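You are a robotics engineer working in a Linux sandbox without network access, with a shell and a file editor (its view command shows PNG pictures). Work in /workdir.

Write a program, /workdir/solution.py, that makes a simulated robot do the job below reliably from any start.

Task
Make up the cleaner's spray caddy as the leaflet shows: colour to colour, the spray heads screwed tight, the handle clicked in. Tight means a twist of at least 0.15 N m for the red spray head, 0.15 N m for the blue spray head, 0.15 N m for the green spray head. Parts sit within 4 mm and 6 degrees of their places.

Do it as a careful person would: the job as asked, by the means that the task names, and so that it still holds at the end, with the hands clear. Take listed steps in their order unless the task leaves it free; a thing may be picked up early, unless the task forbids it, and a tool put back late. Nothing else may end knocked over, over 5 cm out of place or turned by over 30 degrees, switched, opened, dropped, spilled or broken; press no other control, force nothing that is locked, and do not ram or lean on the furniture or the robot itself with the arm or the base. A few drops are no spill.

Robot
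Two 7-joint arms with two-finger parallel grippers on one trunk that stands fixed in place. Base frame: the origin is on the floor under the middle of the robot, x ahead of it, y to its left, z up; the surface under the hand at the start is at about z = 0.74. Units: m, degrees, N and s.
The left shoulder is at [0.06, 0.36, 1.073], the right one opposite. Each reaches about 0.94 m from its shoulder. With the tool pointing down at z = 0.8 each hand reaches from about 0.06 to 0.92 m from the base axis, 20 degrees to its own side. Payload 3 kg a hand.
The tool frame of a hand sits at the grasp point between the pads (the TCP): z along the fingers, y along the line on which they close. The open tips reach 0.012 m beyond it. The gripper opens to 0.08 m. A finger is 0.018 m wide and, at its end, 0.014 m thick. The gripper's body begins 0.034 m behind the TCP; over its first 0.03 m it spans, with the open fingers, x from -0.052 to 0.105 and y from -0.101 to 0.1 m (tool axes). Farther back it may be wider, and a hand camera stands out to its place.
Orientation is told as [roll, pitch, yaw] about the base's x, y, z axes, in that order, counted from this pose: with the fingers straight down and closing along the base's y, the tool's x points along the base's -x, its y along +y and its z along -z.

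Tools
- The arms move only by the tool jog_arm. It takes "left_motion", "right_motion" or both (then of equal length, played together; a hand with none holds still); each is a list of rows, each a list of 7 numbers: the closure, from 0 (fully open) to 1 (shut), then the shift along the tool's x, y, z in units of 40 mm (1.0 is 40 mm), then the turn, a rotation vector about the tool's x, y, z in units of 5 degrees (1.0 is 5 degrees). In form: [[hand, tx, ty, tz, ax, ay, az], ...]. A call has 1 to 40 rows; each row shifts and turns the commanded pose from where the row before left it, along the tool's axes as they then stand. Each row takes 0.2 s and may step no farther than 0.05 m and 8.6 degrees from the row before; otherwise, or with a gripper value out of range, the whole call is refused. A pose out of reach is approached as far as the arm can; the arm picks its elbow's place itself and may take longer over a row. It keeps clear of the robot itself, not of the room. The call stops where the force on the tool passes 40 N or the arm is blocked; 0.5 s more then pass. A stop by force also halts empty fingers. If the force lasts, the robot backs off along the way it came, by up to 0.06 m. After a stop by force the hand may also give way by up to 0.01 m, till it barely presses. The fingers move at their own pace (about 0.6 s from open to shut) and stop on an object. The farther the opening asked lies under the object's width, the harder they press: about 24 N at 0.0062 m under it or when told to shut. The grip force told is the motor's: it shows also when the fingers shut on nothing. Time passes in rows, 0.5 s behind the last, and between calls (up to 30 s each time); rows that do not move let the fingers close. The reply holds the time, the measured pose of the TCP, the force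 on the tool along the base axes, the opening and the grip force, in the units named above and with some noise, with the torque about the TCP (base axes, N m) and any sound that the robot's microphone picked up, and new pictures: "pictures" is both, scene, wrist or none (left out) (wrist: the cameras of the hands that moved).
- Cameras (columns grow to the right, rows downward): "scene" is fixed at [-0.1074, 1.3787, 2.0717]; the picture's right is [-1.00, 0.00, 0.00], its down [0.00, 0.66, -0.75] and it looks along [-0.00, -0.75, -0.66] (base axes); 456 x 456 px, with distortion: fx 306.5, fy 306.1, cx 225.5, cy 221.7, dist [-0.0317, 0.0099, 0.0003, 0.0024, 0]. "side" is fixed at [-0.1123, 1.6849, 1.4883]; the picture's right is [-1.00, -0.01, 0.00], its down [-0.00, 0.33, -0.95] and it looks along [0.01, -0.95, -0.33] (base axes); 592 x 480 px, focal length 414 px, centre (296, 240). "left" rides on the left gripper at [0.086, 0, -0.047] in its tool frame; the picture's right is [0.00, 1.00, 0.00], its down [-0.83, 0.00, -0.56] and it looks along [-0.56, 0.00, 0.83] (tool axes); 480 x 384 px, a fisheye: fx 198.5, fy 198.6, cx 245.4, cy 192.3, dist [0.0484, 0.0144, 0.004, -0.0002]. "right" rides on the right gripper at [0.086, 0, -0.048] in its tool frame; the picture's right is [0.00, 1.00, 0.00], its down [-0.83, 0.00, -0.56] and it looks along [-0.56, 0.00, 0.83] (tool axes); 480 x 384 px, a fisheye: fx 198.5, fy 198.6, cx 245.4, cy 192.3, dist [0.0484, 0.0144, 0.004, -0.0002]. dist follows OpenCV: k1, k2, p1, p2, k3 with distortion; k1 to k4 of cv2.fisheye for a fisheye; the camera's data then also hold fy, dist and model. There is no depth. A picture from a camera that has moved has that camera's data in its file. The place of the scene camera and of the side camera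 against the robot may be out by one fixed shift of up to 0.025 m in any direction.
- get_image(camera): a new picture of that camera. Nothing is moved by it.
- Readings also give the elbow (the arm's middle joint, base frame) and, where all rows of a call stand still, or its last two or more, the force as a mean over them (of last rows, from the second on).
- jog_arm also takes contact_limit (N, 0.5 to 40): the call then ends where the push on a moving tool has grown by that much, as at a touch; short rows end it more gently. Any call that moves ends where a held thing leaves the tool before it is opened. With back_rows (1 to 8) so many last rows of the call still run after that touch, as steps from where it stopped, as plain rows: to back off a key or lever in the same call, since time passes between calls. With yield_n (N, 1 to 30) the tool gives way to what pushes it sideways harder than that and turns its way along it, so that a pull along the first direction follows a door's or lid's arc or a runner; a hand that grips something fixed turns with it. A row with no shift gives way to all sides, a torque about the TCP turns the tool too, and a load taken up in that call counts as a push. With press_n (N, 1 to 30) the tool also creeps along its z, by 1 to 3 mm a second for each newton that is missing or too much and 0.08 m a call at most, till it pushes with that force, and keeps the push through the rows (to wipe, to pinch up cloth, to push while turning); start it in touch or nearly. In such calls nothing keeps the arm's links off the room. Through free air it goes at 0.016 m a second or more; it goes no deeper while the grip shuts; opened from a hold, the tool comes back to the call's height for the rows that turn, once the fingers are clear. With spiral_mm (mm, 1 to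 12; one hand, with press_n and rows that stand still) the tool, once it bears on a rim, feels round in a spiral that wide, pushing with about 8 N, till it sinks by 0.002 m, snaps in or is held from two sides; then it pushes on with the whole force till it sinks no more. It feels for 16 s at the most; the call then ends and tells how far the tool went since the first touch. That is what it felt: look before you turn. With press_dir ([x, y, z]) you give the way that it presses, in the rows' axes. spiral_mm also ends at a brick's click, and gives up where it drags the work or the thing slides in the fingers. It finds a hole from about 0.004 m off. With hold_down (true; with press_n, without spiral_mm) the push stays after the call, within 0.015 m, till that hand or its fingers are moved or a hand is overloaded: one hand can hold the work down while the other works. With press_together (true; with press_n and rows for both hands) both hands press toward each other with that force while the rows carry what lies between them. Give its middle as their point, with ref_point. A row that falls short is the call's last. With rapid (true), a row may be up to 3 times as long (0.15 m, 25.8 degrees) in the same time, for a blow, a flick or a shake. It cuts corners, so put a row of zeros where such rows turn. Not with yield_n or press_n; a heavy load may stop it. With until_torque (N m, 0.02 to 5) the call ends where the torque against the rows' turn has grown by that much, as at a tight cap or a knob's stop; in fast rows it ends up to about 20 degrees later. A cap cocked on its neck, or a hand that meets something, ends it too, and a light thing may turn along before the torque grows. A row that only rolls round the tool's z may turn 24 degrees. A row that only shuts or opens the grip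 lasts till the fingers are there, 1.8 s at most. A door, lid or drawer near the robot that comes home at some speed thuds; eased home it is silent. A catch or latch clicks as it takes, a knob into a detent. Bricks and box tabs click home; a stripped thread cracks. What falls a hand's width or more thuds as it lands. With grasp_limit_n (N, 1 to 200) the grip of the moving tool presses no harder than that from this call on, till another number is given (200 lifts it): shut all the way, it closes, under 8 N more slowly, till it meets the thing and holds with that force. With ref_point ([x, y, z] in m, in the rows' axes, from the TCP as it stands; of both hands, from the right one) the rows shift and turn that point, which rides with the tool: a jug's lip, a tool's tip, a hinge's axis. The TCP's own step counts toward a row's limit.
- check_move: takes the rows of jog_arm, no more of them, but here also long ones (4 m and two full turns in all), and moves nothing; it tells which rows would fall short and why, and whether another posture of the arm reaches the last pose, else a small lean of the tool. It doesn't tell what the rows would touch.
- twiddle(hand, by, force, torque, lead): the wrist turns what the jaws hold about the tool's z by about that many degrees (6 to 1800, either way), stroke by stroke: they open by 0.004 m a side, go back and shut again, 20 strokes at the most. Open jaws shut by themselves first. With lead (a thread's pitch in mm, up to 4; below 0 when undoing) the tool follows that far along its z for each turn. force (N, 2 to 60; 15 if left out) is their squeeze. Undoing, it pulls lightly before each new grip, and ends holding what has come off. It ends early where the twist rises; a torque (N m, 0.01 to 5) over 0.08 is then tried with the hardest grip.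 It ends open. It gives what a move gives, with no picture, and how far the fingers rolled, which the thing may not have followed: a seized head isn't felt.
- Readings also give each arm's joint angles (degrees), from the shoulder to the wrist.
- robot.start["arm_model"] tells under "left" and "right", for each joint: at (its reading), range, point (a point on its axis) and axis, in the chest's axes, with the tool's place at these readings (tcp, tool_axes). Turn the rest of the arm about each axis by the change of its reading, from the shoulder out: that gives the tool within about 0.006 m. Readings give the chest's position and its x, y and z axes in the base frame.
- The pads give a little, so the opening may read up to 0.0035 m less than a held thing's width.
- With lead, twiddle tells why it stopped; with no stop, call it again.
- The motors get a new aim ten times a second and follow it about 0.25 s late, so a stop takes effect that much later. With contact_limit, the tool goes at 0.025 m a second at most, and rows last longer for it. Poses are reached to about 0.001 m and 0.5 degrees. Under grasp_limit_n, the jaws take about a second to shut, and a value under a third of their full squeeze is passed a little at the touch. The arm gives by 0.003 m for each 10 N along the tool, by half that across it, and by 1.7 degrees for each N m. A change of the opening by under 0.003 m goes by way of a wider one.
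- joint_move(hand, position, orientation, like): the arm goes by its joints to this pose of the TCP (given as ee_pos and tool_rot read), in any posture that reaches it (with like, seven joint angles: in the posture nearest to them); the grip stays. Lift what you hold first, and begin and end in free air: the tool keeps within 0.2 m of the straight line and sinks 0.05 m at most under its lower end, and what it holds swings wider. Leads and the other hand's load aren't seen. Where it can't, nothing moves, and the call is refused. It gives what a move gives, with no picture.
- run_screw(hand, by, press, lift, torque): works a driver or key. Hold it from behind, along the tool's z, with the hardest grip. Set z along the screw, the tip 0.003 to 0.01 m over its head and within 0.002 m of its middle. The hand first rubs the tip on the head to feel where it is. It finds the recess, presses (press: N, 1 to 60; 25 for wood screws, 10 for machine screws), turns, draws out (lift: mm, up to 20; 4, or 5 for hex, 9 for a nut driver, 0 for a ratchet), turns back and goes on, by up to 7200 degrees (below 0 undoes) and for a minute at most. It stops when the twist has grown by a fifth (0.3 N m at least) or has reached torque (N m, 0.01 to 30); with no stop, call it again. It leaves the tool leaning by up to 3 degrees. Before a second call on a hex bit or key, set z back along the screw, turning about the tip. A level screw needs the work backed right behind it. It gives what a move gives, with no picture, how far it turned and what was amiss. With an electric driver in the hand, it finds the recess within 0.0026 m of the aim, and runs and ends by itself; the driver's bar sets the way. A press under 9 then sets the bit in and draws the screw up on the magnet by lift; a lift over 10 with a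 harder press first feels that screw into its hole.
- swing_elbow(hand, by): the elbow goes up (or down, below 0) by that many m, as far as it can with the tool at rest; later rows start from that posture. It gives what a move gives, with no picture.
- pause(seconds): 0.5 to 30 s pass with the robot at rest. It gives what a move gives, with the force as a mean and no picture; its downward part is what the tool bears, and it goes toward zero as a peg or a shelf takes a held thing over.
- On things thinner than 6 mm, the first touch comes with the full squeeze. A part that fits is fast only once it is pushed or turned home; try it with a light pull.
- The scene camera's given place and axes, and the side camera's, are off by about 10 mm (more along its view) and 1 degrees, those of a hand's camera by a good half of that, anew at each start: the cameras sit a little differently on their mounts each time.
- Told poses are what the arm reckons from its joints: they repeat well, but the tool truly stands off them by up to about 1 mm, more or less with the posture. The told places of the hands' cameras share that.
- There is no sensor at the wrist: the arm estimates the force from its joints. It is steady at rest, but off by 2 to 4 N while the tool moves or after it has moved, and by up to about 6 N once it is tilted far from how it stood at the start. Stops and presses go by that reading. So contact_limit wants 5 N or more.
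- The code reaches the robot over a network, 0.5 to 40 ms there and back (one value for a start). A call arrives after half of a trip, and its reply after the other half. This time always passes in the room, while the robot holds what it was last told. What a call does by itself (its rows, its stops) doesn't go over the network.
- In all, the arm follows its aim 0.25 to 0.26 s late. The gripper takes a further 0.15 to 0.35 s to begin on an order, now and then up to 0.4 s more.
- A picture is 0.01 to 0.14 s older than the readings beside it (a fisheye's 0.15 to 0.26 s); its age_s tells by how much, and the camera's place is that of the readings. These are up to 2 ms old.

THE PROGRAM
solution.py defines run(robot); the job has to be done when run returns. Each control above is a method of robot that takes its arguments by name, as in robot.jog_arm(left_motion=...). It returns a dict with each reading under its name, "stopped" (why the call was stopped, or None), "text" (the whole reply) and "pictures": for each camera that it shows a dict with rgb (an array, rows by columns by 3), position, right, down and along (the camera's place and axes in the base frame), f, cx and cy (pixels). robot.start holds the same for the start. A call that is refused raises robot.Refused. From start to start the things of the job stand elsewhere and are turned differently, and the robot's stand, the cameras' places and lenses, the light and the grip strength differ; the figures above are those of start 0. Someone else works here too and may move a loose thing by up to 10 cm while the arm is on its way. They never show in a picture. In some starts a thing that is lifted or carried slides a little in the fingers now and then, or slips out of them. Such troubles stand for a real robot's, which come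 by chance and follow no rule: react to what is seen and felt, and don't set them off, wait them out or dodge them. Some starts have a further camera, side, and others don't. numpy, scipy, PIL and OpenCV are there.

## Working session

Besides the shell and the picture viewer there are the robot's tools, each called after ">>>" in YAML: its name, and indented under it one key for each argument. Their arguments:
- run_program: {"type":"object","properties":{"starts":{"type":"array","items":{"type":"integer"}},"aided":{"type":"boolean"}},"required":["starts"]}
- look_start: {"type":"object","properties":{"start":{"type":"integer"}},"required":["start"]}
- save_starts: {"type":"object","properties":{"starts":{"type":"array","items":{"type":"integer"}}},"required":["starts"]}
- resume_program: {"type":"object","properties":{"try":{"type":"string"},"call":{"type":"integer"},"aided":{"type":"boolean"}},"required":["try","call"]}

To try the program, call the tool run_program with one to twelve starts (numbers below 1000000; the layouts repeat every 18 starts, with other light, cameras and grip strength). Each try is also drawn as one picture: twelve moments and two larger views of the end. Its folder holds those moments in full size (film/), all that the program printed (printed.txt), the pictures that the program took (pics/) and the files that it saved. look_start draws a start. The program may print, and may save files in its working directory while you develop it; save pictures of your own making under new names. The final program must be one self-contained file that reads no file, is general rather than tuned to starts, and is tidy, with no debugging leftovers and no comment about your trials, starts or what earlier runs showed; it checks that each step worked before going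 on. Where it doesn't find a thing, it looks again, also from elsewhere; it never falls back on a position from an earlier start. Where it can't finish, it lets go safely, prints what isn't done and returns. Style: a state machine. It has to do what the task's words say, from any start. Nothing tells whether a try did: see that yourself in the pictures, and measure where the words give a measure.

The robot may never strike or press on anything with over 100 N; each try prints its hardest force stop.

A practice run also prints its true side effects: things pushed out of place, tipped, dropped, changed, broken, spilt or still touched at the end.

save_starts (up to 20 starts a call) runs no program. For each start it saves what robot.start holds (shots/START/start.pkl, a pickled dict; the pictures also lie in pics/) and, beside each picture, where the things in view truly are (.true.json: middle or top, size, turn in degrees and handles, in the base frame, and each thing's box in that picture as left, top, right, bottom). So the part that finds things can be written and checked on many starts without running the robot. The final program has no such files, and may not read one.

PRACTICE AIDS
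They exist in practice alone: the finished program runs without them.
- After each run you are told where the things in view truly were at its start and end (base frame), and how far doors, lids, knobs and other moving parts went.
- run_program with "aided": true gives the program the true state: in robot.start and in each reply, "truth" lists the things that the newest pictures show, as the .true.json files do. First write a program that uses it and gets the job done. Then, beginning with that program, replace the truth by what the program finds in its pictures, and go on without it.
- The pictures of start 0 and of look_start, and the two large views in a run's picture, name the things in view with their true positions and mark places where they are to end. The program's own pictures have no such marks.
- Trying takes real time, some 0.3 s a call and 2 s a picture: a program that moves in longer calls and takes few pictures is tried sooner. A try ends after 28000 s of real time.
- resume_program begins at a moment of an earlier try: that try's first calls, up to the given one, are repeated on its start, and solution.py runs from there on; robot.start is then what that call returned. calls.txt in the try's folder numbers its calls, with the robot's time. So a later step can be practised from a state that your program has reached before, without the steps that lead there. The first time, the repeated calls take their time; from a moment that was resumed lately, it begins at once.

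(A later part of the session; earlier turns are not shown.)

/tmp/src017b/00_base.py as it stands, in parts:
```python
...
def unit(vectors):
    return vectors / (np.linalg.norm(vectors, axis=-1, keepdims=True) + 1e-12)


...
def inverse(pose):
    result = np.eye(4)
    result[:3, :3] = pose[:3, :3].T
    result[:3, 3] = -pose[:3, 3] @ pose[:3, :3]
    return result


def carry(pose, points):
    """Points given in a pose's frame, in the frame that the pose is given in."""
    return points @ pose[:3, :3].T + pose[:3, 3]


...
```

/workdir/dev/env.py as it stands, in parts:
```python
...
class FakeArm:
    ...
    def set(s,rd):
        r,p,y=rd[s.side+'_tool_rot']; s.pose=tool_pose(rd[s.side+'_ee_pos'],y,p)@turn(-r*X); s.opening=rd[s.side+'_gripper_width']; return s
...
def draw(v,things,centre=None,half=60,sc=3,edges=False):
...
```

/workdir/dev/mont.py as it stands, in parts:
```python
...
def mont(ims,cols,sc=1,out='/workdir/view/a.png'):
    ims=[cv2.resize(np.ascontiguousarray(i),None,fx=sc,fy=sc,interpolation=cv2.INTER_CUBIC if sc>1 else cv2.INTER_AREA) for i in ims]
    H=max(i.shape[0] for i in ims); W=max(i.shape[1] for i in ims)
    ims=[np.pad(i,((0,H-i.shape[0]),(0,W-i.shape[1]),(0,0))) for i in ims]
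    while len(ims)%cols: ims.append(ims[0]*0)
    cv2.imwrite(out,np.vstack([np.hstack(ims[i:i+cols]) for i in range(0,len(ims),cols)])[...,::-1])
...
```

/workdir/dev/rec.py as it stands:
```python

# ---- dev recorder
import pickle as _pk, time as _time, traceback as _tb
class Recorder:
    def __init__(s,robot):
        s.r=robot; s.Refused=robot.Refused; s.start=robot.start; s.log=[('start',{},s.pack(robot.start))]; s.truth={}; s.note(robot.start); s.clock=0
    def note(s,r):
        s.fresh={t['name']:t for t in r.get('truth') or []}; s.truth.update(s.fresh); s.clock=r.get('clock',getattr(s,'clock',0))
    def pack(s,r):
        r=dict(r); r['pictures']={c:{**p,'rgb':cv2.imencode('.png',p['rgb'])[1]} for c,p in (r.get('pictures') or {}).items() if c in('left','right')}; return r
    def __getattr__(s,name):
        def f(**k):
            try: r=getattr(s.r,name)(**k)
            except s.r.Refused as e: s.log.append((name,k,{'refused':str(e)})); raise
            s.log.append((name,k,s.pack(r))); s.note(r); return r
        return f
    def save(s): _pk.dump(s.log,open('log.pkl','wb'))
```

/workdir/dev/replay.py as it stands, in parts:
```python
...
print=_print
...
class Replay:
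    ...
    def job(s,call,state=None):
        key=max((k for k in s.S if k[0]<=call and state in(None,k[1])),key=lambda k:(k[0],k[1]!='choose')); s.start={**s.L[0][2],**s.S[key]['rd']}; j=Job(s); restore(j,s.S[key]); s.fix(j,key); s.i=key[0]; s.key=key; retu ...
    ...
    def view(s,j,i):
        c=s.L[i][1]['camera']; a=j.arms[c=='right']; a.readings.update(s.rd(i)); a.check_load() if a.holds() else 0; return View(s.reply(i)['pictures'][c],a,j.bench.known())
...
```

```bash
cd /workdir/dev; cat src/60_kit.py
```

```text
# ----------------------------------------------------------------------------------- the kit

THREAD_PITCH, THREAD_TURN = 3 * MM, 736  # a spray head turns so many degrees till it is tight
NOZZLE_AHEAD = -90  # in the caddy's frame

BOTTLE_GRASPS = grasps((0, 0, 103), X, 52, [0]) + grasps((0, 0, 99), X, 52, [15, 30, 45], short=7)
REFILL_GRASPS = grasps((0, 0, 117), X, 11, [0]) + grasps((0, 0, 114), X, 11, [15, 30, 45], short=6.2)
HEAD_GRASPS = [
    *grasps((0, 0, 49), Y, 24, [0, 15, 30, 40], sides=[-90]),
    *grasps((0, 0, 49), Y, 24, [0, 15, 30, 40], sides=[90], cost=1.5),
    # by the body, where there is little room
    *(grasp for x, skew in itertools.product((-10, 12, 32), (0, -20, 20, -35, 35))
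      for grasp in grasps((x, 0, 50), Y, 24, [0, 20, 35, 45, 52], cost=1 + abs(skew) / 10,
                          play=16 + 0.6 * abs(skew), skew=skew, fits=False)),
    # from end to end, which can stand a lying head up
    *grasps((14, 0, 47), X, 74, [0, 30, 48, 67, 82, 97], short=8, fits=False),
    *grasps((14, 0, 47), X, 74, [15, 38, 43, 112, 120, 128, 136], short=8, cost=0.5, fits=False),
    # by the collar, as it lies
    *(grasp for angle in (-10, 0, 10)
      for grasp in grasps((0, 0, 4), carry(turn(angle * Z), X), 33, [97, 112, 120, 128, 136],
                          short=5, cost=1.5, play=9, fits=False))]
HANDLE_GRASPS = [grasp for side in (-1, 1)
                 for grasp in grasps((45 * side, 0, 136), Y, 17.5, [0, 15, 30])
                 + grasps((55 * side, 0, 95), X, 14, [45], short=14)]
SQUEEGEE_GRASPS = [
    *(grasp for x in (-42, -25, 0, 25, 42)
      for grasp in grasps((x, 0, 97), Y, 8.5, [0, 8, 15, 30], short=5, cost=abs(x) / 60)),
    *(grasp for x in (-42, -15, 15, 42)
      for grasp in grasps((x, 0, 100), Y, 8.5, [0, 15], short=6, cost=3, slide=18)),
    *grasps((0, 0, 62), X, 22, [45], short=17)]
BRUSH_GRASPS = grasps((0, 0, 121), X, 25, [0, 15, 30]) + grasps((0, 0, 80), X, 16, [45], short=10)
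CADDY_GRASPS = grasps((-55, -41, 30), X, 55, [0, 15]) + grasps((55, -41, 30), X, 55, [0, 15])
SCREWING_GRASPS = grasps((0, 0, 49), Y, 24, [0])


class Part(Thing):
    """A thing that goes into the caddy.

    `site` is its pose in the caddy's frame when it has been let down by `depth` into its hole,
    `travel` how much farther its `fastening` takes it, and `onto` the parts that it goes into.
    """

    def __init__(self, name, shape, holds, site, depth, onto=(), fastening=None, travel=0, yaw=0):
        super().__init__(name, shape)
        itself = Obstacles([self.at(np.eye(4))])
        self.grasps = [grasp for grasp in holds
                       if itself.gap(hand_solids(round(grasp.opening / MM)), grasp.taking) > MM]
        self.onto, self.fastening = onto, fastening
        self.site = shift(np.multiply(site, MM)) @ turn(yaw * Z)
        self.depth, self.travel = depth * MM, travel * MM
        self.placed = self.fastened = False
        self.turned = 0.0

    @property
    def done(self):
        return self.placed and (self.fastened or not self.fastening)


def kit():
    """The parts in the leaflet's order."""
    bottles, refills, heads = [], [], []
    for colour, pocket in POCKETS.items():
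        bottles.append(Part(f"{colour} bottle", bottle_shape(colour), BOTTLE_GRASPS, (*pocket, 6), 36))
        refills.append(Part(f"{colour} refill", refill_shape(colour), REFILL_GRASPS, (*pocket, 39), 100,
                            onto=[bottles[-1]]))
        heads.append(Part(f"{colour} spray head", head_shape(colour), HEAD_GRASPS, (*pocket, 131), 24,
                          onto=[bottles[-1], refills[-1]], fastening="thread", travel=6,
                          yaw=NOZZLE_AHEAD + THREAD_TURN))
    return bottles + refills + heads + [
        Part("handle", HANDLE, HANDLE_GRASPS, (*HANDLE_SITE, 12), 30, fastening="catch"),
        Part("squeegee", SQUEEGEE, SQUEEGEE_GRASPS, (*SQUEEGEE_SITE, 6), 36),
        Part("brush", BRUSH, BRUSH_GRASPS, (*BRUSH_SITE, 6), 36)]


class Bench:
    """What is known of the things on the table."""

    def __init__(self):
        self.caddy, self.parts = Thing("caddy", CADDY), kit()
        self.leaflets, self.clutter = [], np.zeros((0, 3))

    def known(self, *but):
        return [thing for thing in [self.caddy, *self.parts] if thing.pose is not None and thing not in but]

    def obstacles(self, *but):
        wall = min((leaflet.pose[0, 3] for leaflet in self.leaflets), default=np.inf) + LEAFLET_TO_WALL
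        return Obstacles(self.known(*but) + self.leaflets, self.clutter, wall)

    def move_caddy(self, pose):
        for part in self.parts:
            if part.placed:
                part.pose = pose @ inverse(self.caddy.pose) @ part.pose
        self.caddy.pose = pose

    def place_of(self, part):
        """Where a part goes: its site, centred on the parts that it goes into."""
        place = self.caddy.pose @ part.site
        if part.onto:
            place[:2, 3] = np.mean([carry(base.pose, base.shape.height * Z) for base in part.onto], axis=0)[:2]
        return place

    def misfit(self, part):
        """How far a part is to the side of and above its final place, and how far it leans."""
        place = self.caddy.pose @ raised(part.site, -part.travel)
        x, y, z = carry(inverse(place) @ part.pose, part.shape.height / 2 * Z)
        return np.hypot(x, y), z - part.shape.height / 2, part.lean

    def sits(self, part):
        aside, above, lean = self.misfit(part)
        return aside < 3.5 * MM and lean < 5 and -4 * MM < above < 3.5 * MM + part.travel * (not part.fastened)

    def track(self, thing, views, freedom):
        """Fit a thing near where it is thought to be. Returns its pose, or None if it is not there."""
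        others, best, needed = self.known(thing), None, 0.45
        for reaches in ((4, 3, 2, 2), (10, 7, 5, 3, 2, 2)):
            trial = thing.at(thing.pose)
            share = fit(trial, views, freedom, others, reaches)
            if share > needed and not has_gone(trial, views, others):
                best, needed = trial.pose, share + 0.05
        return best

    def track_caddy(self, views):
        pose = self.track(self.caddy, views, [10, 10, 0.7, 0, 0, 10])
        if pose is not None:
            self.move_caddy(pose)
        return pose is not None

    def find_caddy(self, views):
        if not self.track_caddy(views):
            score, pose = search(self.caddy, views, [part for part in self.known(self.caddy) if not part.placed])
            if pose is not None:
                self.move_caddy(pose)
            if not self.track_caddy(views):
                raise Trouble("the caddy is not to be seen")

    def confirm(self, part, views):
        """See whether a part sits in its place, and note that."""
        pose = self.track(part, views, [3, 3, 6, 3, 3, 5])
        if pose is not None:
            part.pose = pose
        part.placed = pose is not None and self.sits(part)
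        part.fastened &= part.placed
        return part.placed

    def review(self, views):
        """Check the parts that are thought to be in, as far as they still show."""
        covered = [part.onto[-1] for part in self.parts if part.placed and part.fastening == "thread"]
        for part in self.known(self.caddy, *covered):
            if part.placed or self.misfit(part)[0] < 0.01:
                self.confirm(part, views)

    def find_parts(self, views):
        """Find all loose parts, and map what else stands on the table."""
        hints = {part: part.pose for part in self.parts if not part.placed}
        for part in hints:
            part.pose = None
        for needed in (SURE_MATCH, GOOD_MATCH):
            for part, hint in hints.items():
                if part.pose is None:
                    score, pose = search(part, views, self.known(), hint)
                    part.pose = pose if score > needed else None
        self.leaflets = leaflets(views, self.known())
        self.clutter = low_clutter(views, self.known() + self.leaflets)
        for part in hints:
            if part.pose is None:
                raise Trouble(f"the {part.name} is not to be seen")
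            part.placed = self.sits(part)

    def strain(self, caddy_pose, arms):
        """By how much the caddy at a pose stands too far off for the work that is left."""
        excess = [-np.inf]
        for part in self.parts:
            if not part.done:
                site = (caddy_pose @ part.site)[:3, 3]
                source = part.middle if part.shape.rack else site  # what cannot stand cannot change hands
                arm = min(arms, key=lambda arm: np.linalg.norm(source - arm.shoulder))
                excess.append(np.linalg.norm((site - arm.shoulder)[:2]) - (0.775 if part.shape.period else 0.82))
        return max(excess)


def plan_pull(bench, arms):
    """The shortest free pull that brings the caddy within reach, or None."""
    caddy = bench.caddy
    around = bench.obstacles(caddy, *(part for part in bench.parts if part.placed))
    for_hand = bench.obstacles(caddy)
    gap = around.gap(CADDY.solids, caddy.pose)
    pulls = lattice(np.arange(-0.3, 0.01, 0.01), np.arange(-0.2, 0.21, 0.02), [0]).reshape(-1, 3)

    def drawback(pull):
        return max(bench.strain(shift(pull) @ caddy.pose, arms), -0.03) + 0.1 * np.linalg.norm(pull)

    worthwhile = drawback(0 * Z) - 0.015
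    for pull in sorted((pull for pull in pulls if drawback(pull) < worthwhile), key=drawback):
        end = shift(pull) @ caddy.pose
        way = np.linspace(0 * pull, pull, 9)
        if any(around.gap(CADDY.solids, shift(step) @ caddy.pose) < min(0.015, gap - MM + 0.1 * np.linalg.norm(step))
               for step in way):
            continue
        plans = [Plan(max(for_hand.effort(arm, shift(step) @ caddy.pose @ grasp.tool, grasp.opening, 0)
                          for step in way), arm, grasp, caddy.pose, end, False)
                 for arm in arms for grasp in CADDY_GRASPS]
        best = min(plans, key=lambda plan: plan.cost)
        if best.cost < np.inf:
            return best
    return None
```

```bash
cd /workdir/dev; cat src/70_job.py
```

```text
# --------------------------------------------------------------------------- the state machine

STATIONS = [(0.48, 0.30, 0, 15), (0.62, 0.35, -30, 15), (0.77, 0.33, 0, 5),
            (0.74, 0.12, 0, 5), (0.60, 0.10, -60, 15), (0.45, 0.05, 0, 15)]  # x, y, yaw, pitch
SURVEY_HEIGHT = 1.04
TOUCH = 7  # N
STOP_TWIST, TIGHT_TWIST = 0.4, 0.25  # N m: well over the 0.15 asked, as the reading is rough
HOPS = [0 * Y] + [carry(turn(angle * Z), radius * MM * Y)  # where to try for a hole, in turn
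                  for radius, angles in ((1.2, (0, 180, 60, 240, 120, 300)), (2.3, range(0, 360, 36)))
                  for angle in angles]
MOST_TROUBLES = 7  # for each part


class State(Enum):
    SURVEY = auto()
    CHOOSE = auto()
    FETCH_CADDY = auto()
    PICK = auto()
    SET_ASIDE = auto()
    PUT_IN = auto()
    SCREW = auto()
    CLICK = auto()
    INSPECT = auto()
    RECOVER = auto()
    END = auto()


class Job:
    """Each state is the method of its name, which returns the next state or raises Trouble."""

    def __init__(self, robot):
        readings = dict(robot.start)
        self.arms = [Arm(robot, side, readings) for side in ("left", "right")]
        self.arm = self.arms[1]
        self.bench = Bench()
        self.calibrated = False
        self.part = self.plan = None
        self.troubles = Counter()

    def run(self, state=State.SURVEY):
        while state is not State.END:
            try:
                state = getattr(self, state.name.lower())()
            except Trouble as trouble:
                print(f"{state.name}: {trouble}")
                self.troubles[self.part] += 1
                state = State.RECOVER
            if self.troubles[self.part] > MOST_TROUBLES:
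                state = State.END
        self.end()

    # ---- moves that several states use

    def use(self, arm):
        """Go on with this arm; the other one waits out of the way."""
        if arm is not self.arm:
            self.travel(self.arm.parking, settle=False)
            self.arm = arm

    def travel(self, goal, settle=True):
        arm = self.arm
        arm.raise_elbow()
        arm.follow(self.bench.obstacles(arm.load and arm.load.thing).route(arm, goal), settle)

    def look(self):
        return self.arm.look(self.bench.known())

    def look_from(self, pose):
        self.travel(pose)
        return self.look()

    def vantage(self, pose):
        """The pose, raised and drawn in until the arm gets there with ample room."""
        arm = self.arm
        obstacles = self.bench.obstacles(arm.load and arm.load.thing)
        pose = arm.drawn_in(pose, 0.02)
        while obstacles.arm_clearance(arm, pose, arm.opening, arm.load) < AMPLE_GAP:
            pose = arm.drawn_in(raised(pose, 0.02), 0.02)
        return pose

    def look_around(self, point):
        """Views of a point from four sides."""
        arm, views = self.arm, []
        for yaw, pitch in ((60, 0), (-30, -15), (-90, 20), (-160, 0)):
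            turned = tool_pose(point, heading(point - arm.shoulder) + yaw * arm.outward, pitch)
            pose = turned @ shift([0.026, 0, -0.2])
            views.append(self.look_from(self.vantage(raised(pose, max(0, 0.97 - pose[2, 3])))))
        return views

    def look_across(self, thing, tool):
        """A view of a thing at right angles to the view from a tool pose."""
        poses = [self.vantage(tool_pose(thing.middle, heading(tool[:3, 1]) + yaw) @ shift([0.03, 0, -0.09]))
                 for yaw in (0, 180)]
        return self.look_from(min(poses, key=lambda pose: abs(self.arm.posture(pose).roll)))

    def approach(self, thing, grasp):
        """Go before a grasp and look whether the thing and its neighbours are still as they were."""
        bench, tool = self.bench, backed_off(thing.pose @ grasp.taking)
        self.arm.set_opening(max(grasp.opening, 0.06))
        views = [self.look_across(thing, tool), self.look_from(tool)]
        for other in bench.known(thing):
            if other.distance(thing.middle) < 0.12 and has_gone(other, views[1:], bench.known(other)):
                raise Trouble(f"the {other.name} is no longer where it was")
        for some, freedom in ((views[1:], ON_TABLE), (views, [6, 6, 1, 1, 1, 6])):
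            pose = bench.track(thing, some, freedom)
            if pose is None or apart(pose, thing.pose)[0] > 8 * MM:
                raise Trouble(f"the {thing.name} is no longer where it was")
        thing.pose = pose

    def grip(self, thing, grasp):
        arm, tool = self.arm, thing.pose @ grasp.taking
        arm.set_opening(grasp.opening)
        arm.move(backed_off(tool, 0.045))
        if arm.push(0.045 * tool[:3, 2], 1.5 * TOUCH, step=4.5 * MM) and apart(arm.pose, tool)[0] > 3 * MM:
            raise Trouble(f"the fingers met something on their way to the {thing.name}")
        arm.set_opening(0)
        if not -4 * MM < arm.opening - grasp.width < (4 + 0.4 * abs(grasp.skew)) * MM:
            raise Trouble(f"the fingers did not close on the {thing.name} as they should")
        miss = inverse(arm.pose) @ tool  # closing, the jaws centre the thing and square it up
        grip = shift(miss[:3, 3] * (1, 0, 1)) @ turn(rotation_of(miss) * Y) @ inverse(grasp.tool)
        arm.load = Load(thing, grasp, grip, thing.pose)

    def let_go(self):
        self.arm.release()
        self.arm.move(self.arm.drawn_in(backed_off(self.arm.aim)), settle=True)

    def watch_grip(self, view, least=0.0):
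        """See how the load sits in the fingers. Returns whether it has shifted by over `least`."""
        arm, (thing, _, grip, _) = self.arm, self.arm.load
        share, pose = fit_in_hand(thing, grip, view, self.bench.known(thing))
        if share < 0.3:
            raise Trouble(f"the {thing.name} is not to be seen in the fingers")
        if apart(pose, view.tool @ grip)[0] <= least:
            return False
        arm.load = arm.load._replace(grip=inverse(view.tool) @ pose)
        arm.check_load()
        return True

    def tool_for(self, pose):
        """Where the tool has to be for its load to be at a pose."""
        return pose @ inverse(self.arm.load.grip)

    # ---- the states

    def survey(self):
        """Look the table over with both hands. Each further survey looks from other places."""
        bench, views = self.bench, []
        change = (0, 1, -1)[self.troubles[self.part] % 3]
        for arm in self.arms:
            self.use(arm)
            arm.set_opening(FULL_OPENING)
            for x, y, yaw, pitch in STATIONS:
                position = [x - 0.04 * abs(change), (y + 0.07 * change) * arm.outward, SURVEY_HEIGHT]
                views.append(self.look_from(tool_pose(position, (yaw - 40 * change) * arm.outward, pitch)))
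            if not self.calibrated and calibrate(bench.caddy, views) < 0.4:
                continue
            views += self.look_around(bench.caddy.middle)
        if not self.calibrated:
            self.calibrated = calibrate(bench.caddy, views) > GOOD_MATCH
            if not self.calibrated:
                raise Trouble("the caddy is not to be seen")
        bench.find_caddy(views)
        bench.review(views)
        bench.find_parts(views)
        return State.CHOOSE

    def choose(self):
        """Take up the first step of the leaflet that is not done."""
        bench = self.bench
        self.part = next((part for part in bench.parts if not part.done), None)
        if self.part is None:
            return State.INSPECT
        if self.part.placed:
            return State.SCREW if self.part.fastening == "thread" else State.CLICK
        if bench.strain(bench.caddy.pose, self.arms) > 0:
            self.plan = plan_pull(bench, self.arms)
            if self.plan:
                return State.FETCH_CADDY
        return State.PICK

    def fetch_caddy(self):
        """Pull the caddy within reach."""
        bench, plan = self.bench, self.plan
        self.troubles[self.part] += 1
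        self.use(plan.arm)
        self.approach(bench.caddy, plan.grasp)
        self.grip(bench.caddy, plan.grasp)
        self.arm.move(shift((plan.end - plan.start)[:3, 3]) @ self.arm.aim, step=6 * MM)
        self.let_go()
        bench.find_caddy(self.look_around(bench.caddy.middle))
        return State.CHOOSE

    def pick(self):
        bench, part = self.bench, self.part
        lift = HOVER + (part.depth if bench.misfit(part)[0] < 0.03 else part.shape.rack)
        for _ in range(12):
            plan = plan_move(part, lift, bench.place_of(part), self.arms, bench.obstacles(part))
            self.use(plan.arm)
            start, end = plan.start @ plan.grasp.tool, plan.end @ plan.grasp.tool
            if not self.arm.accepts(start):
                self.arm.refused.append(start)
            elif not self.arm.accepts(start, end):
                self.arm.refused.append(end)
            else:
                break
        self.plan, part.pose = plan, plan.start
        self.approach(part, plan.grasp)
        self.grip(part, plan.grasp)
        self.arm.move(self.arm.drawn_in(raised(self.arm.aim, lift)), step=0.01)
        return State.PUT_IN if plan.final else State.SET_ASIDE

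    def set_aside(self):
        """Put the part down on the table, to take it anew from there."""
        self.troubles[self.part] += 0.5
        self.put_down(self.plan.end)
        return State.CHOOSE

    def put_down(self, pose):
        arm, height = self.arm, self.arm.load.thing.shape.rack + HOVER
        self.watch_grip(self.look_from(self.tool_for(raised(pose, height))))
        arm.move(self.tool_for(raised(pose, height - 0.015)))
        arm.push(-(height - 0.014) * Z, TOUCH)
        self.let_go()
        self.part.pose = pose

    def put_in(self):
        """Line the part up over its place by sight, let it in by touch, and see that it sits."""
        arm, bench, part = self.arm, self.bench, self.part
        clear = max([part.depth + 2 * HOVER] + [(other.pose - self.plan.end)[2, 3] + other.shape.height + 0.012
                                                for other in bench.parts if other.placed])
        view = self.look_from(arm.drawn_in(self.tool_for(raised(self.plan.end, clear))))
        self.watch_grip(view)
        if not bench.track_caddy([view]):
            bench.find_caddy(self.look_around(bench.caddy.middle))
        place = self.line_up()
        arm.heard = ""
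        self.insert(place)
        self.let_go()
        part.turned = 0.0
        part.pose = place
        views = [self.look(), self.look_across(part, arm.aim)]
        bench.track_caddy(views)
        if not bench.confirm(part, views):
            raise Trouble(f"the {part.name} is not seen to sit in its place")
        print(f"The {part.name} is in.")
        return State.CHOOSE

    def line_up(self):
        """Bring the load right over its hole. Returns its place."""
        arm, bench, part = self.arm, self.bench, self.part
        obstacles, grasp, height = bench.obstacles(part), arm.load.grasp, part.depth + HOVER

        def effort(twin):
            tool = self.tool_for(raised(bench.place_of(part), grasp.slide) @ twin)
            return obstacles.effort(arm, tool, grasp.opening, height - grasp.slide)

        twin = min(twins(part.shape, np.eye(4)), key=lambda twin: effort(twin)
                   + apart(bench.place_of(part) @ twin, part.pose)[1] / 200)
        if effort(twin) == np.inf:
            raise Trouble(f"the {part.name} cannot be put in as it is held now")
        self.travel(self.tool_for(raised(bench.place_of(part) @ twin, height)))
        for _ in range(3):
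            view = self.look()
            self.watch_grip(view, 1.2 * MM)
            if not bench.track_caddy([view]):
                raise Trouble("the caddy is no longer where it was")
            for base in part.onto:
                fit(base, [view], [1.5, 1.5, 0.3, 0, 0, 2], bench.known(base), (4, 3, 2, 2))
            place = bench.place_of(part) @ twin
            distance, angle = apart(raised(place, height), part.pose)
            if distance < 2.5 * MM and angle < 1.5:
                break
            arm.move(self.tool_for(raised(place, height)), step=0.01, settle=True)
        return place

    def insert(self, place):
        """Let the load down into its place. Where it meets a rim, try beside that."""
        arm, part = self.arm, self.part
        goal = raised(place, arm.load.grasp.slide)
        depth = part.depth - arm.load.grasp.slide
        height, hop = depth + 8 * MM, 0
        for _ in HOPS:
            lag = (arm.aim - arm.pose)[:3, 3] * (1, 1, 0)
            aim = shift(lag + carry(turn(heading(arm.aim[:3, 1]) * Z), HOPS[hop])) @ self.tool_for(goal)
            lifted = raised(arm.aim, height - (part.pose - goal + arm.aim - arm.pose)[2, 3])
            arm.follow(arm.line(arm.aim, lifted) + arm.line(lifted, raised(aim, height)))
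            for force in (TOUCH, 1.5 * TOUCH):
                arm.push(-((arm.aim - aim)[2, 3] + MM) * Z, force)
                left = (part.pose - goal)[2, 3]
                if left < 3 * MM:
                    return
                if left > depth - 8 * MM or part.fastening == "thread":
                    break
            hop = 0 if self.watch_grip(self.look(), 2 * MM) else hop + 1
            left = (part.pose - goal)[2, 3]
            if left < 3 * MM:
                return
            height = left + 4 * MM if hop else depth + 4 * MM
        raise Trouble(f"the {part.name} does not go in")

    def screw(self):
        """Give the spray head a stroke of its thread."""
        bench, head = self.bench, self.part
        obstacles = bench.obstacles(head, *head.onto)
        strokes = []
        for arm, grasp in itertools.product(self.arms, SCREWING_GRASPS):
            tool = head.pose @ grasp.tool
            if obstacles.effort(arm, tool, grasp.opening, 0) < np.inf:
                room = WIDEST_ROLL + arm.posture(tool).roll
                strokes.append((room + 200 * (arm is self.arm and room > 60), room, arm, grasp))
        if not strokes:
            raise Trouble(f"no hand gets at the {head.name} to turn it")
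        _, room, arm, grasp = max(strokes, key=lambda stroke: stroke[0])
        self.use(arm)
        view = self.look_from(backed_off(head.pose @ grasp.tool))
        pose = bench.track(head, [view], [2, 2, 0.5, 0, 0, 10]) if bench.track_caddy([view]) else None
        if pose is None:
            raise Trouble(f"the {head.name} is no longer where it was")
        head.pose = turn(swing(pose[:3, 2], Z), carry(pose, 0.04 * Z)) @ pose
        self.grip(head, grasp)
        room = min(room, WIDEST_ROLL + arm.roll)
        free_run = THREAD_TURN - 30 - head.turned
        angle, pace = (min(room, free_run), 8) if free_run > 10 else (min(room, max(free_run + 50, 25)), 3)
        start = arm.pose
        poses = [arm.aim @ shift(THREAD_PITCH * some / 360 * Z) @ turn(some * Z)
                 for some in np.linspace(0, angle, int(angle / pace) + 2)[1:]]
        stopped = arm.jog(poses, until_torque=STOP_TWIST)
        if stopped and "torque" in stopped and free_run <= 10:
            arm.jog([arm.aim @ turn(some * Z) for some in (1, 2, 3, 3, 3)])
        head.turned += wrap(heading(start[:3, 0]) - heading(arm.pose[:3, 0]), angle / 2)
        arm.check_load()
        moment = arm.reading("moment")[2]
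        arm.set_opening(grasp.opening)
        moment -= arm.reading("moment")[2]
        self.let_go()
        if abs(moment) > TIGHT_TWIST and head.turned > THREAD_TURN - 20:
            head.fastened = True
            print(f"The {head.name} is tight: {abs(moment):.2f} N m after {head.turned:.0f} degrees.")
        elif stopped and free_run > 10 and stopped != OUT_OF_REACH or head.turned > THREAD_TURN + 120:
            raise Trouble(f"the {head.name} does not run on its thread")
        return State.CHOOSE

    def click(self):
        """Press the handle home with the shut fingertips."""
        bench, handle = self.bench, self.part
        obstacles = bench.obstacles(handle)
        top = carry(handle.pose, HANDLE.height * Z) + 12 * MM * Z
        tools = [tool_pose(top, heading(handle.pose[:3, 0]) + yaw) for yaw in range(0, 360, 90)]
        cost, arm, tool = min(((obstacles.effort(arm, tool, 0, 0) + (arm is not self.arm), arm, tool)
                               for arm in self.arms for tool in tools), key=lambda option: option[0])
        if cost == np.inf:
            raise Trouble("no hand gets at the handle to press it")
        self.use(arm)
        self.travel(backed_off(tool), settle=False)
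        arm.set_opening(0)
        arm.move(backed_off(tool, 8 * MM))
        pressed = arm.push(-0.02 * Z, 22, step=MM)
        above = (arm.pose - bench.place_of(handle))[2, 3] - HANDLE.height - 12 * MM
        arm.move(backed_off(tool))
        snapped = any("snap" in arm.heard or "click" in arm.heard for arm in self.arms)
        if not pressed or above > (3 if snapped else 1.2) * MM:
            raise Trouble("the handle has not clicked in")
        handle.fastened = True
        print("The handle has clicked in.")
        return State.CHOOSE

    def inspect(self):
        """Look the finished caddy over from all sides."""
        bench = self.bench
        self.arm.set_opening(FULL_OPENING)
        views = self.look_around(bench.caddy.middle + 0.06 * Z)
        bench.find_caddy(views)
        bench.review(views)
        if not all(part.done for part in bench.parts):
            raise Trouble("the caddy is not as the leaflet shows")
        return State.END

    def recover(self):
        """Get the hand free, then try again with the load or look the table over anew."""
        arm = self.arm
        if arm.holds() and arm.load.thing is self.part and not self.part.placed:
            arm.move(arm.drawn_in(raised(arm.aim, np.clip(0.95 - self.part.pose[2, 3], 0, self.part.depth + HOVER))), step=0.01)
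            if self.plan.final and self.troubles[self.part] % 3 < 2:
                return State.PUT_IN
            self.put_down(arm.load.origin)
        else:
            arm.load = None
            arm.set_opening(arm.opening + 16 * MM)
            back = np.clip(SURVEY_HEIGHT - arm.aim[2, 3], 0, APPROACH)
            arm.jog(arm.line(arm.aim, arm.drawn_in(backed_off(arm.aim, back)), 0.02))
        arm.unwind()
        return State.SURVEY

    def end(self):
        """Leave nothing in the hand, get the hands clear, and tell how things stand."""
        try:
            if self.arm.holds() and not self.part.placed:
                self.put_down(self.arm.load.origin)
            elif self.arm.load:
                self.let_go()
            self.travel(self.arm.parking)
        except Trouble as trouble:
            print(f"END: {trouble}")
        undone = [part.name for part in self.bench.parts if not part.done]
        print(f"Not done: {', '.join(undone)}." if undone else "The caddy is made up.")


def run(robot):
    Job(robot).run()
```

```bash
cd /workdir/dev; cat ed.py; echo ------; cat hooks.py; echo ------; cat build.py; echo ------; cat replay.py; echo -----; cat par.sh
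```

```text
def rep(f,*pairs):
    f='/workdir/dev/src/'+[n for n in __import__('os').listdir('/workdir/dev/src') if n.startswith(str(f))][0]; s=open(f).read()
    for a,b in zip(pairs[::2],pairs[1::2]):
        assert s.count(a)==1,(s.count(a),a); s=s.replace(a,b)
    open(f,'w').write(s)
def cut(f,a,b,new):
    f='/workdir/dev/src/'+[n for n in __import__('os').listdir('/workdir/dev/src') if n.startswith(str(f))][0]; s=open(f).read()
    assert s.count(a)==1,(s.count(a),a); i=s.index(a); j=s.index(b,i+1) if b else len(s); open(f,'w').write(s[:i]+new+s[j:])
------

# ---- dev hooks
_NAME={'handle':'black carrying handle','squeegee':'small yellow squeegee','brush':'keyboard brush','caddy':'spray caddy'}
_tn=lambda n: _NAME.get(n,n.replace('bottle','label bottle'))
_CAP=3.9; _DEV=[]; _SNAP={}; _print=print
def print(*a):
    t=' '.join(map(str,a)); _DEV.append('  > '+t)
    if not t.startswith('The ') or 'made up' in t: _print(t)
def dlog(*a): _DEV.append(' '.join(str(np.round(x,1)) if isinstance(x,np.ndarray) else f'{x:.3f}' if isinstance(x,float) else str(x) for x in a))
def snapshot(job):
    b=job.bench; P=b.parts; gi=lambda t,g:(t.grasps if t in P else CADDY_GRASPS)
    def gd(g): return dict(vars(g))
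    pl=job.plan
    return dict(arms=[dict(mount=a.mount,told_mount=a.told_mount,bias=a.bias,aim=a.aim,closure=a.closure,refused=list(a.refused),load=a.load and (a.load.thing.name,gd(a.load.grasp),a.load.grip,a.load.origin)) for a in job.arms],
      arm=job.arms.index(job.arm),caddy=b.caddy.pose,parts=[{k:v for k,v in vars(p).items() if k in('pose','placed','fastened','turned','sure')} for p in P],leaflets=[l.pose for l in b.leaflets],clutter=b.clutter,
      part=job.part and P.index(job.part),plan=pl and (pl.cost,job.arms.index(pl.arm),gd(pl.grasp),pl.start,pl.end,pl.final),calibrated=job.calibrated,rd={k:v for k,v in job.arm.readings.items() if k not in('pictures','truth')})
def restore(job,s):
    b=job.bench; P=b.parts; b.caddy.pose=s['caddy']; b.clutter=s['clutter']; b.leaflets=[Thing('leaflet',LEAFLET,l) for l in s['leaflets']]
    def G(d): g=Grasp.__new__(Grasp); vars(g).update(d); return g
    for p,d in zip(P,s['parts']): vars(p).update(d)
    for a,d in zip(job.arms,s['arms']):
        vars(a).update(d); l=d['load']
        if l: a.load=Load([t for t in [b.caddy,*P] if t.name==l[0]][0],G(l[1]),l[2],l[3])
    job.arm=job.arms[s['arm']]; job.part=None if s['part'] is None else P[s['part']]; pl=s['plan']; job.plan=pl and Plan(pl[0],job.arms[pl[1]],G(pl[2]),*pl[3:]); job.calibrated=s['calibrated']
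def _err(R,t):
    u=R.truth.get(_tn(t.name))
    if not u or t.pose is None: return ''
    return f"{t.name} err {np.round((t.middle-u['centre'])/MM,1)} tilt {t.lean:.1f}/{u['tilt']} yaw {heading(t.pose[:3,0]):.1f}/{wrap(u['yaw']-90*('head' in t.name)):.1f} foot {u['foot_top_z'][0]}"
def hook(job,R):
    def wrap_state(n,f):
        def g():
            _SNAP[len(R.log)-1,n]=snapshot(job); t0=_time.process_time()
            if n=='survey' and job.troubles[job.part]>_CAP: raise Exception('dev cap')
            if n!='choose': dlog(f'[{len(R.log)-1} {R.clock}s] {n.upper()}',job.part and job.part.name)
            try: return f()
            except Trouble as e: dlog(f'  !! [{len(R.log)-1}]',e); raise
            finally:
                if n=='pick' and job.plan: pl=job.plan; dlog('  plan',pl.arm.side,f'cost {pl.cost:.1f} w {pl.grasp.width/MM:.0f} skew {pl.grasp.skew} lean {angle_between((pl.start@pl.grasp.tool)[:3,2],-Z):.0f} final {pl.final} opening {job.arm.opening}')
                if n in('survey','inspect'):
                    for t in job.bench.known():
                        if _err(R,t): dlog('  ',_err(R,t))
                elif n!='choose' and job.part and _err(R,job.part): dlog('  ',_err(R,job.part))
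        return g
    for s in State:
        n=s.name.lower()
        if n!='end': setattr(job,n,wrap_state(n,getattr(job,n)))
    wg=job.watch_grip
    def watch(view,*a):
        g=job.arm.load.grip; r=wg(view,*a); d=job.arm.load.grip@inverse(g); dlog(f'  grip [{len(R.log)-1}]',d[:3,3]/MM,rotation_of(d),_err(R,job.arm.load.thing)); return r
    job.watch_grip=watch
    for a in job.arms:
        def push(offset,force,*r,_p=a.push,_a=a,**k):
            p0=_a.pose; res=_p(offset,force,*r,**k); dlog(f'  push [{len(R.log)-1}] {np.linalg.norm(offset)/MM:.1f} went {apart(p0,_a.pose)[0]/MM:.1f} hit {res} z {_a.pose[2,3]:.4f} F',_a.reading('ft_force')); return res
        a.push=push
def run(robot):
    R=Recorder(robot); t0=_time.time(); first=State.SURVEY
    if _RESUME: R.start={**_RESUME[1]['rd'],**R.start,'pictures':{c:dict(position=0*X,right=X,down=Y,along=Z) for c in('left','right')}}
    job=Job(R)
    if _RESUME: restore(job,_RESUME[1]); first=State[_RESUME[0].upper()]
    hook(job,R)
    try: _MAIN(job,R) if '_MAIN' in globals() else job.run(first)
    except Exception: print(_tb.format_exc()[-(9 if 'dev cap' in _tb.format_exc() else 500):]); dlog(_tb.format_exc())
    for i,(n,k,r) in enumerate(R.log):
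        if r.get('heard'): dlog('heard',i,r.get('heard'))
    dlog('calls',len(R.log),'clock',R.clock,'real',round(_time.time()-t0))
    R.save(); open('dev.txt','w').write('\n'.join(_DEV)+'\n'); _pk.dump(_SNAP,open('snap.pkl','wb'))
------
"""build.py final | dev [RUNDIR CALL STATE] [-x extra.py]"""
import sys,glob,pickle,base64,zlib
a=sys.argv[1:]; extra=''
if '-x' in a: i=a.index('-x'); extra=open(a[i+1]).read(); a=a[:i]
src='\n\n\n'.join(open(f).read().strip('\n') for f in sorted(glob.glob('/workdir/dev/src/*.py')))+'\n'
if a[0]=='dev':
    src+=open('/workdir/dev/rec.py').read()+open('/workdir/dev/hooks.py').read()
    if len(a)>1:
        s=pickle.load(open(f'/workdir/runs/{a[1]}/snap.pkl','rb'))[int(a[2]),a[3]]
        src+=f"\nimport base64 as _b,zlib as _z\n_RESUME=_pk.loads(_z.decompress(_b.b64decode({base64.b64encode(zlib.compress(pickle.dumps((a[3],s))))!r})))\n"
    else: src+='\n_RESUME=None\n'
    src+=extra
compile(src,'s','exec'); open('/workdir/solution.py','w').write(src)
------
from env import *
exec(open('/workdir/dev/rec.py').read()); exec(open('/workdir/dev/hooks.py').read())
print=_print
class Done(Exception): pass
class Replay:
    class Refused(Exception): pass
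    def __init__(s,run,call=0):
        s.L=pickle.load(open(f'/workdir/runs/{run}/log.pkl','rb')); s.S=pickle.load(open(f'/workdir/runs/{run}/snap.pkl','rb')); s.run=run; s.i=call; s.start=s.L[0][2]; s.stop=10**9
    def reply(s,i):
        r=dict(s.L[i][2]); r['pictures']={c:{**p,'rgb':cv2.imdecode(p['rgb'],1)} for c,p in (r.get('pictures') or {}).items()}; return r
    def rd(s,i):
        d={}
        for n,k,r in s.L[:i+1]: d.update(r)
        return d
    def truth(s,i): return {t['name']:t for n,k,r in s.L[:i+1] for t in r.get('truth') or []}
    def job(s,call,state=None):
        key=max((k for k in s.S if k[0]<=call and state in(None,k[1])),key=lambda k:(k[0],k[1]!='choose')); s.start={**s.L[0][2],**s.S[key]['rd']}; j=Job(s); restore(j,s.S[key]); s.fix(j,key); s.i=key[0]; s.key=key; return j
    def fix(s,j,key):
        if 'bias' not in s.S[key]['arms'][0]:
            for a,m in zip(j.arms,pickle.load(open(f'/workdir/runs/{s.run}/setting.pkl','rb'))): a.adjust(*m)
    def view(s,j,i):
        c=s.L[i][1]['camera']; a=j.arms[c=='right']; a.readings.update(s.rd(i)); a.check_load() if a.holds() else 0; return View(s.reply(i)['pictures'][c],a,j.bench.known())
    def views(s,j,a,b): return [s.view(j,i) for i in range(a,min(b+1,len(s.L))) if s.L[i][0]=='get_image']
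    def __getattr__(s,name):
        def f(**k):
            s.i+=1
            if s.i>s.stop or s.L[s.i][0]!=name: raise Done(s.i,name)
            return s.reply(s.i)
        return f
-----
export OMP_NUM_THREADS=1 OPENBLAS_NUM_THREADS=1
python3 $1 "$2" > /tmp/a.txt 2>&1 &
python3 $1 "$3" > /tmp/b.txt 2>&1; wait; cat /tmp/a.txt /tmp/b.txt
```

```bash
cd /workdir/dev; cat t1.py; echo ------; cat t2.py; echo ------; cat t3.py; echo ------; cat p2.py; echo -----; cat env.py; ls /workdir /workdir/runs | head -60
```

```text
from replay import *
import os
rng=np.random.default_rng(0); res={}
for run in sorted(r for r in os.listdir('/workdir/runs') if r[:3]=='017')[int(sys.argv[1])::2]:
    R=Replay(run); keys=sorted(R.S)
    for c,st in keys:
        if st not in('put_in','screw'): continue
        j=R.job(c,st); b=j.bench; ids=[i for i in range(c+1,min(c+7,len(R.L))) if R.L[i][0]=='get_image'][:1+(st=='put_in')]
        for n,i in enumerate(ids):
            v=R.view(j,i); O=b.known(b.caddy); u=b.caddy.at(b.caddy.pose); s=fit(u,[v],[10,10,.7,0,0,10],O,(10,7,5,3,2,2))
            w=b.caddy.at(turn(rng.normal()*8*Z,b.caddy.middle)@shift(carry(turn(rng.uniform(0,360)*Z),rng.uniform(.02,.1)*X))@b.caddy.pose); f=fit(w,[v],[10,10,.7,0,0,10],O,(10,7,5,3,2,2))
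            res.setdefault((st,n),[]).append((s,f*(apart(w.pose,u.pose)[0]>.004)*(not has_gone(w,[v],O))))
            if s<.55: print(run,i,st,n,j.part.name,round(s,2))
for k,r in res.items(): r=np.array(r); print(k,len(r),np.percentile(r[:,0],(0,3,10,50)),np.percentile(r[:,1],(50,90,97,100)))
------
from replay import *
ims=[]
for a in sys.argv[1:]:
    run,i=a.split(':'); i=int(i); R=Replay(run); j=R.job(i); b=j.bench; v=R.view(j,i); O=b.known(b.caddy); u=b.caddy.at(b.caddy.pose); print(fit(u,[v],[10,10,.7,0,0,10],O,(10,7,5,3,2,2)),d6(u.pose,b.caddy.pose))
    ims.append(draw_met(v,u,O,centre=carry(v.camera,np.array([0,-.02,.2])),half=190,sc=2))
mont(ims,2)
------
from replay import *
import os
D={}
for run in sorted(r for r in os.listdir('/workdir/runs') if r[:3]=='017'):
    R=Replay(run); c=min(k[0] for k in R.S if k[1]=='choose'); j=R.job(c,'choose'); V=R.views(j,1,c); t=j.bench.caddy; O=j.bench.known(t); fit(t,V,[3,3,.3,0,0,2],O,(3,2,2))
    for v in V:
        m=v.measure(t,O,4)
        if not m: continue
        P,bold,off,mer,sl,w=m; L=carry(inverse(t.pose),P)/MM; S=sl@t.pose[:3,:3]*MM
        for l,s,o,me in zip(L,S,off,mer):
            if me<.4 or np.linalg.norm(s)<.55: continue
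            x,y,z=l.round(1)
            if z in(0,42) and abs(y)==75: k=('y',y,z); a=(s[1]*np.sign(y),s[2])
            elif z in(0,42) and abs(x)==155: k=('x',x,z); a=(s[0]*np.sign(x),s[2])
            elif abs(x)==155: k=('corner',); a=(np.linalg.norm(s),0)
            elif z==42 and y<-10: k=('pocket',y if y in(-68.4,-13.6) else 0); a=(np.linalg.norm(s[:2]),s[2])
            elif z==42: k=('small',round(x/50)); a=(np.linalg.norm(s[:2]),s[2],s[0],s[1])
            else: k=('label',z if z in(11,35) else 0); a=(-s[1],s[2]) if k[1] else (abs(s[0]),-s[1])
            D.setdefault(k,[]).append((*a,o))
for k in sorted(D):
    d=np.array(D[k]); A,o=d[:,:-1],d[:,-1]; w=np.ones(len(o))
    for _ in range(8): x=np.linalg.lstsq(A*w[:,None],o*w,rcond=None)[0]; w=1/np.sqrt(1+((A@x-o)/.5)**2)
    el=np.degrees(np.arctan2(A[:,1],A[:,0])); n=np.linalg.norm(A[:,:2],axis=1)
    print([str(q) for q in k],len(o),'out,up',x,'mad',np.median(abs(A@x-o)).round(2),[(b,float(np.median((o/n)[abs(el-b)<7.5]).round(1))) for b in range(-75,76,15) if (abs(el-b)<7.5).sum()>60 and len(k)==3])
------
"""planner on parts toppled near their source"""
from replay import *
import os
def toppled(j,rng):
    t=j.part; O=j.bench.obstacles(t)
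    for _ in range(3000):
        rest=t.shape.rests[rng.integers(1,len(t.shape.rests))]; d=rng.normal(size=2)*(.025+.4*t.shape.radius+_*2e-5)
        P=shift([*(t.middle[:2]+d),TABLE])@turn(rng.uniform(0,360)*Z)@rest
        if O.gap(t.shape.solids,P)>0 and carry(P,t.shape.corners)[:,0].max()<O.wall: return P
def picks(run,kinds):
    R=Replay(run); seen=set()
    for c,st in sorted(R.S):
        k=R.S[c,st]['part']
        if st=='pick' and k not in seen and k in kinds: seen.add(k); yield c,R.job(c,st)
if __name__=='__main__':
  half,kinds=eval(sys.argv[1]); res={}; fails=[]
  for run in sorted(r for r in os.listdir('/workdir/runs') if r[:3] in('016','017'))[half::2]:
    for c,j in picks(run,kinds):
        t=j.part; b=j.bench; t.pose=toppled(j,np.random.default_rng(c)); t0=time.time()
        try: p=plan_move(t,HOVER,b.place_of(t),j.arms,b.obstacles(t)); r=f"{'F' if p.final else 'a'}{p.cost:.0f}"
        except Trouble: n=len(options(t,t.grasps,t.pose,HOVER,j.arms,b.obstacles(t))); r=f'X{n}'; fails.append((run,c,t.pose))
        res.setdefault(t.name,[]).append(f'{run[9:]}:{r}/{time.time()-t0:.0f}s')
  for k,v in res.items(): print(k.ljust(17),*v)
  pickle.dump(fails,open(f'/tmp/fails{half}.pkl','wb'))
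-----
import glob,sys,time,pickle
sys.path.insert(0,'/workdir/dev')
for _f in sorted(glob.glob('/workdir/dev/src/*.py')): exec(compile(open(_f).read(),_f,'exec'))
from mont import mont
import logs
np.set_printoptions(precision=2,suppress=True,linewidth=170)
class FakeArm:
    def __init__(s,side): s.side=side; s.mount=np.eye(4)
    def set(s,rd):
        r,p,y=rd[s.side+'_tool_rot']; s.pose=tool_pose(rd[s.side+'_ee_pos'],y,p)@turn(-r*X); s.opening=rd[s.side+'_gripper_width']; return s
def views_of(V,arms): return [View(v['pic'],arms[v['side']].set(v['rd']),()) for v in V]
COL=('red','blue','green')
SH={'spray caddy':CADDY,'keyboard brush':BRUSH,'small yellow squeegee':SQUEEGEE,'black carrying handle':HANDLE}
for c in COL: SH[c+' label bottle']=bottle_shape(c); SH[c+' refill']=refill_shape(c); SH[c+' spray head']=head_shape(c)
def true_thing(t):
    sh=SH[t['name']]; R=turn((t['yaw']-90*('head' in t['name']))*Z)
    P=shift(t['centre'])@R@shift(-sh.middle); P[2,3]=t['foot_top_z'][0]
    return Thing(t['name'],sh,P)
def draw(v,things,centre=None,half=60,sc=3,edges=False):
    im=np.clip(v.colours*170,0,255).astype(np.uint8)
    if centre is None: o=np.zeros(2); size=v.size
    else: o=(v.project(centre)-half).round(); size=np.array([2*half,2*half])
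    M=np.array([[sc,0,-o[0]*sc+(sc-1)/2],[0,sc,-o[1]*sc+(sc-1)/2]],float); im=cv2.warpAffine(im,M,tuple((size*sc).astype(int)),flags=cv2.INTER_CUBIC)
    for t in things:
        for paint,p,n in v.outlines(t,[u for u in things if u is not t]):
            for q in (v.project(p)@M[:,:2].T+M[:,2]).round().astype(int):
                if sc>2: cv2.circle(im,tuple(q),1,(0,255,255),-1)
                elif 0<=q[0]<im.shape[1] and 0<=q[1]<im.shape[0]: im[q[1],q[0]]=(0,255,255)
    return np.ascontiguousarray(im[::-1,::-1])
def d6(a,b): return np.r_[(a[:3,3]-b[:3,3])/MM,rotation_of(a@inverse(b))]
def old_views(run,arms):
    S=pickle.load(open(f'/workdir/runs/{run}/shots.pkl','rb')); out=[]
    for p in S:
        a=arms[p['cam']]
        if 'pose' in p: a.pose=shift(p['pose'][0]); a.pose[:3,:3]=p['pose'][1]
        a.opening=p.get('width',.08); v=View(p,a); v.tag=p['tag']; v.truth={t['name']:t for t in p.get('truth') or []}; out.append(v)
    return out
def scene(s):
    V,T=logs.load(f'/workdir/runs/012_start{s}'); arms={k:FakeArm(k) for k in('left','right')}
    for k,m in pickle.load(open(f'/workdir/runs/012_start{s}/mount.pkl','rb')).items(): arms[k].mount=m
    return views_of(V,arms),T
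NAME={'handle':'black carrying handle','squeegee':'small yellow squeegee','brush':'keyboard brush','caddy':'spray caddy'}
tn=lambda n: NAME.get(n,n.replace('bottle','label bottle'))
def bench_of(s,upto=None):
    L=pickle.load(open(f'/workdir/runs/012_start{s}/log.pkl','rb')); rd=L[0][2]
    arms=[Arm(None,k,rd) for k in('left','right')]; b=Bench()
    b.caddy.pose,P,Lf,b.clutter=pickle.load(open(f'/workdir/runs/012_start{s}/bench.pkl','rb'))
    for p,q in zip(b.parts,P): p.pose=q
    b.leaflets=[Thing('leaflet',LEAFLET,l) for l in Lf]
    for p in b.parts:
        if upto is None or p.name==upto: break
        p.pose=raised(b.place_of(p),-p.travel); p.placed=p.fastened=True
    return b,arms,p
def why(b,arms,p,pose=None,lift=.025,n=8):
    pose=p.pose if pose is None else pose; out=[]; O=b.obstacles(p)
    obs={t.name:Obstacles([t],np.zeros((0,3))) for t in b.known(p)+b.leaflets[:1]}; obs['clutter']=Obstacles([],b.clutter)
    if len(b.leaflets)>1: obs['leaflet2']=Obstacles(b.leaflets[1:],np.zeros((0,3)))
    for tw in twins(p.shape,pose):
      for i,g in enumerate(p.grasps):
        tool=tw@g.taking; lean=angle_between(tool[:3,2],-Z)
        if lean>62 or abs(tool[2,1])>.5: continue
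        H=hand_solids(round(g.opening/MM)); ends=[tool,backed_off(tool),raised(tool,lift)]
        gaps=[(o.gap([h],e),k,j,ie) for k,o in obs.items() for j,h in enumerate(H) for ie,e in enumerate(ends)]+[(min(carry(tool,h.corners)[:,2].min() for h in H)-TABLE,'table',0,0),(b.obstacles().wall-max(carry(e,h.corners)[:,0].max() for h in H for e in ends),'wall',0,0)]
        m=min(gaps)
        out.append((min(m[0],.71-min(max(a.posture(e).stretch for e in ends) for a in arms)),f'g{i} w{g.width/MM:.0f} lean {lean:.0f} gap {m[0]/MM:.1f} {m[1:]} '+' '.join(f"{a.side[0]}: st {max(a.posture(e).stretch for e in ends):.3f} roll {a.posture(tool).roll:.0f} ac {[round(float(O.arm_clearance(a,e,g.opening))/MM) for e in ends+[backed_off(tool,.0275)]]}" for a in arms[:1])))
    for _,t in sorted(out,reverse=True)[:n]: print('   ',t)
def draw_met(v,t,others,half=120,sc=3,centre=None):
    c=t.middle if centre is None else centre; im=np.ascontiguousarray(draw(v,[],c,half,sc)[::-1,::-1]); o=(v.project(c)-half).round()
    im=(255*(im/255)**.7).astype(np.uint8)
    P,bold,off,mer,sl,w=v.measure(t,others,3); lee=np.maximum(1.2,.8*MM*np.linalg.norm(sl,axis=1))
    for q,b,f,m,l in zip(((v.project(P)-o)*sc+(sc-1)/2).round().astype(int),bold,off,mer,lee):
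        cv2.circle(im,tuple(q),1 if not b else 2,(255,0,0) if m<.15 else (0,255,0) if abs(f)<l else (255,255,0),-1)
    return np.ascontiguousarray(im[::-1,::-1])
/workdir:
dev
pics
runs
shots
solution.py
start0
view

/workdir/runs:
002_start0
003_start16
004_start10
005_start28
006_start0
007_start0
008_start0
009_start0
010_start0
011_start0
012_start11
012_start12
012_start13
012_start15
012_start2
012_start5
013_start10
013_start13
014_start10
014_start13
015_start13
016_start0
016_start11
016_start12
016_start15
016_start2
016_start5
017_start1
017_start10
017_start14
017_start15
017_start16
017_start17
017_start3
017_start4
017_start6
017_start7
017_start8
017_start9
```

```bash
cd /workdir/dev; export OMP_NUM_THREADS=1 OPENBLAS_NUM_THREADS=1; cat > t4.py <<'E'
from replay import *
import os
best=[]
for run in ('017_start1','017_start4','017_start6'):
    R=Replay(run); 
    ids=[i for i in range(len(R.L)) if R.L[i][0]=='get_image' and i>60]
    for i in ids:
        rd=R.L[i][2]; c=R.L[i][1]['camera']; p=rd['pictures'][c]
        key=max((k for k in R.S if k[0]<=i)); cad=R.S[key]['caddy']
        if cad is None: continue
        e=carry(inverse(cad),np.array(p['position']))
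        for cx in(-.155,.155):
          for cy in (-.075,.075):
            q=np.array([cx,cy,.02]); d=q-e; dist=np.linalg.norm(d); al=cad[:3,:3].T@np.array(p['along'])
            if unit(d)@al>.7 and unit(d)@(cad[:3,:3].T@np.array(p['down']))<.1 and (e[0]*np.sign(cx)>.155 or e[1]*np.sign(cy)>.075): best.append((dist/np.linalg.norm(unit(d)[:2]),run,i,carry(cad,q)))
best.sort(key=lambda b:b[0]); ims=[]; seen=set()
for s,run,i,q in best:
    if (run,i//6) in seen: continue
    seen.add((run,i//6)); R=Replay(run); j=R.job(i); v=R.view(j,i); ims.append(draw(v,[],q,50,5)); print(run,i,s)
    if len(ims)==6: break
mont(ims,3)
E
python3 t4.py
```

```text
017_start1 337 0.2621020742347214
017_start6 207 0.27924686731741843
017_start4 319 0.29137954203816463
017_start6 483 0.29493157545633014
017_start4 415 0.32753112459128864
017_start6 663 0.3295576842149568
```

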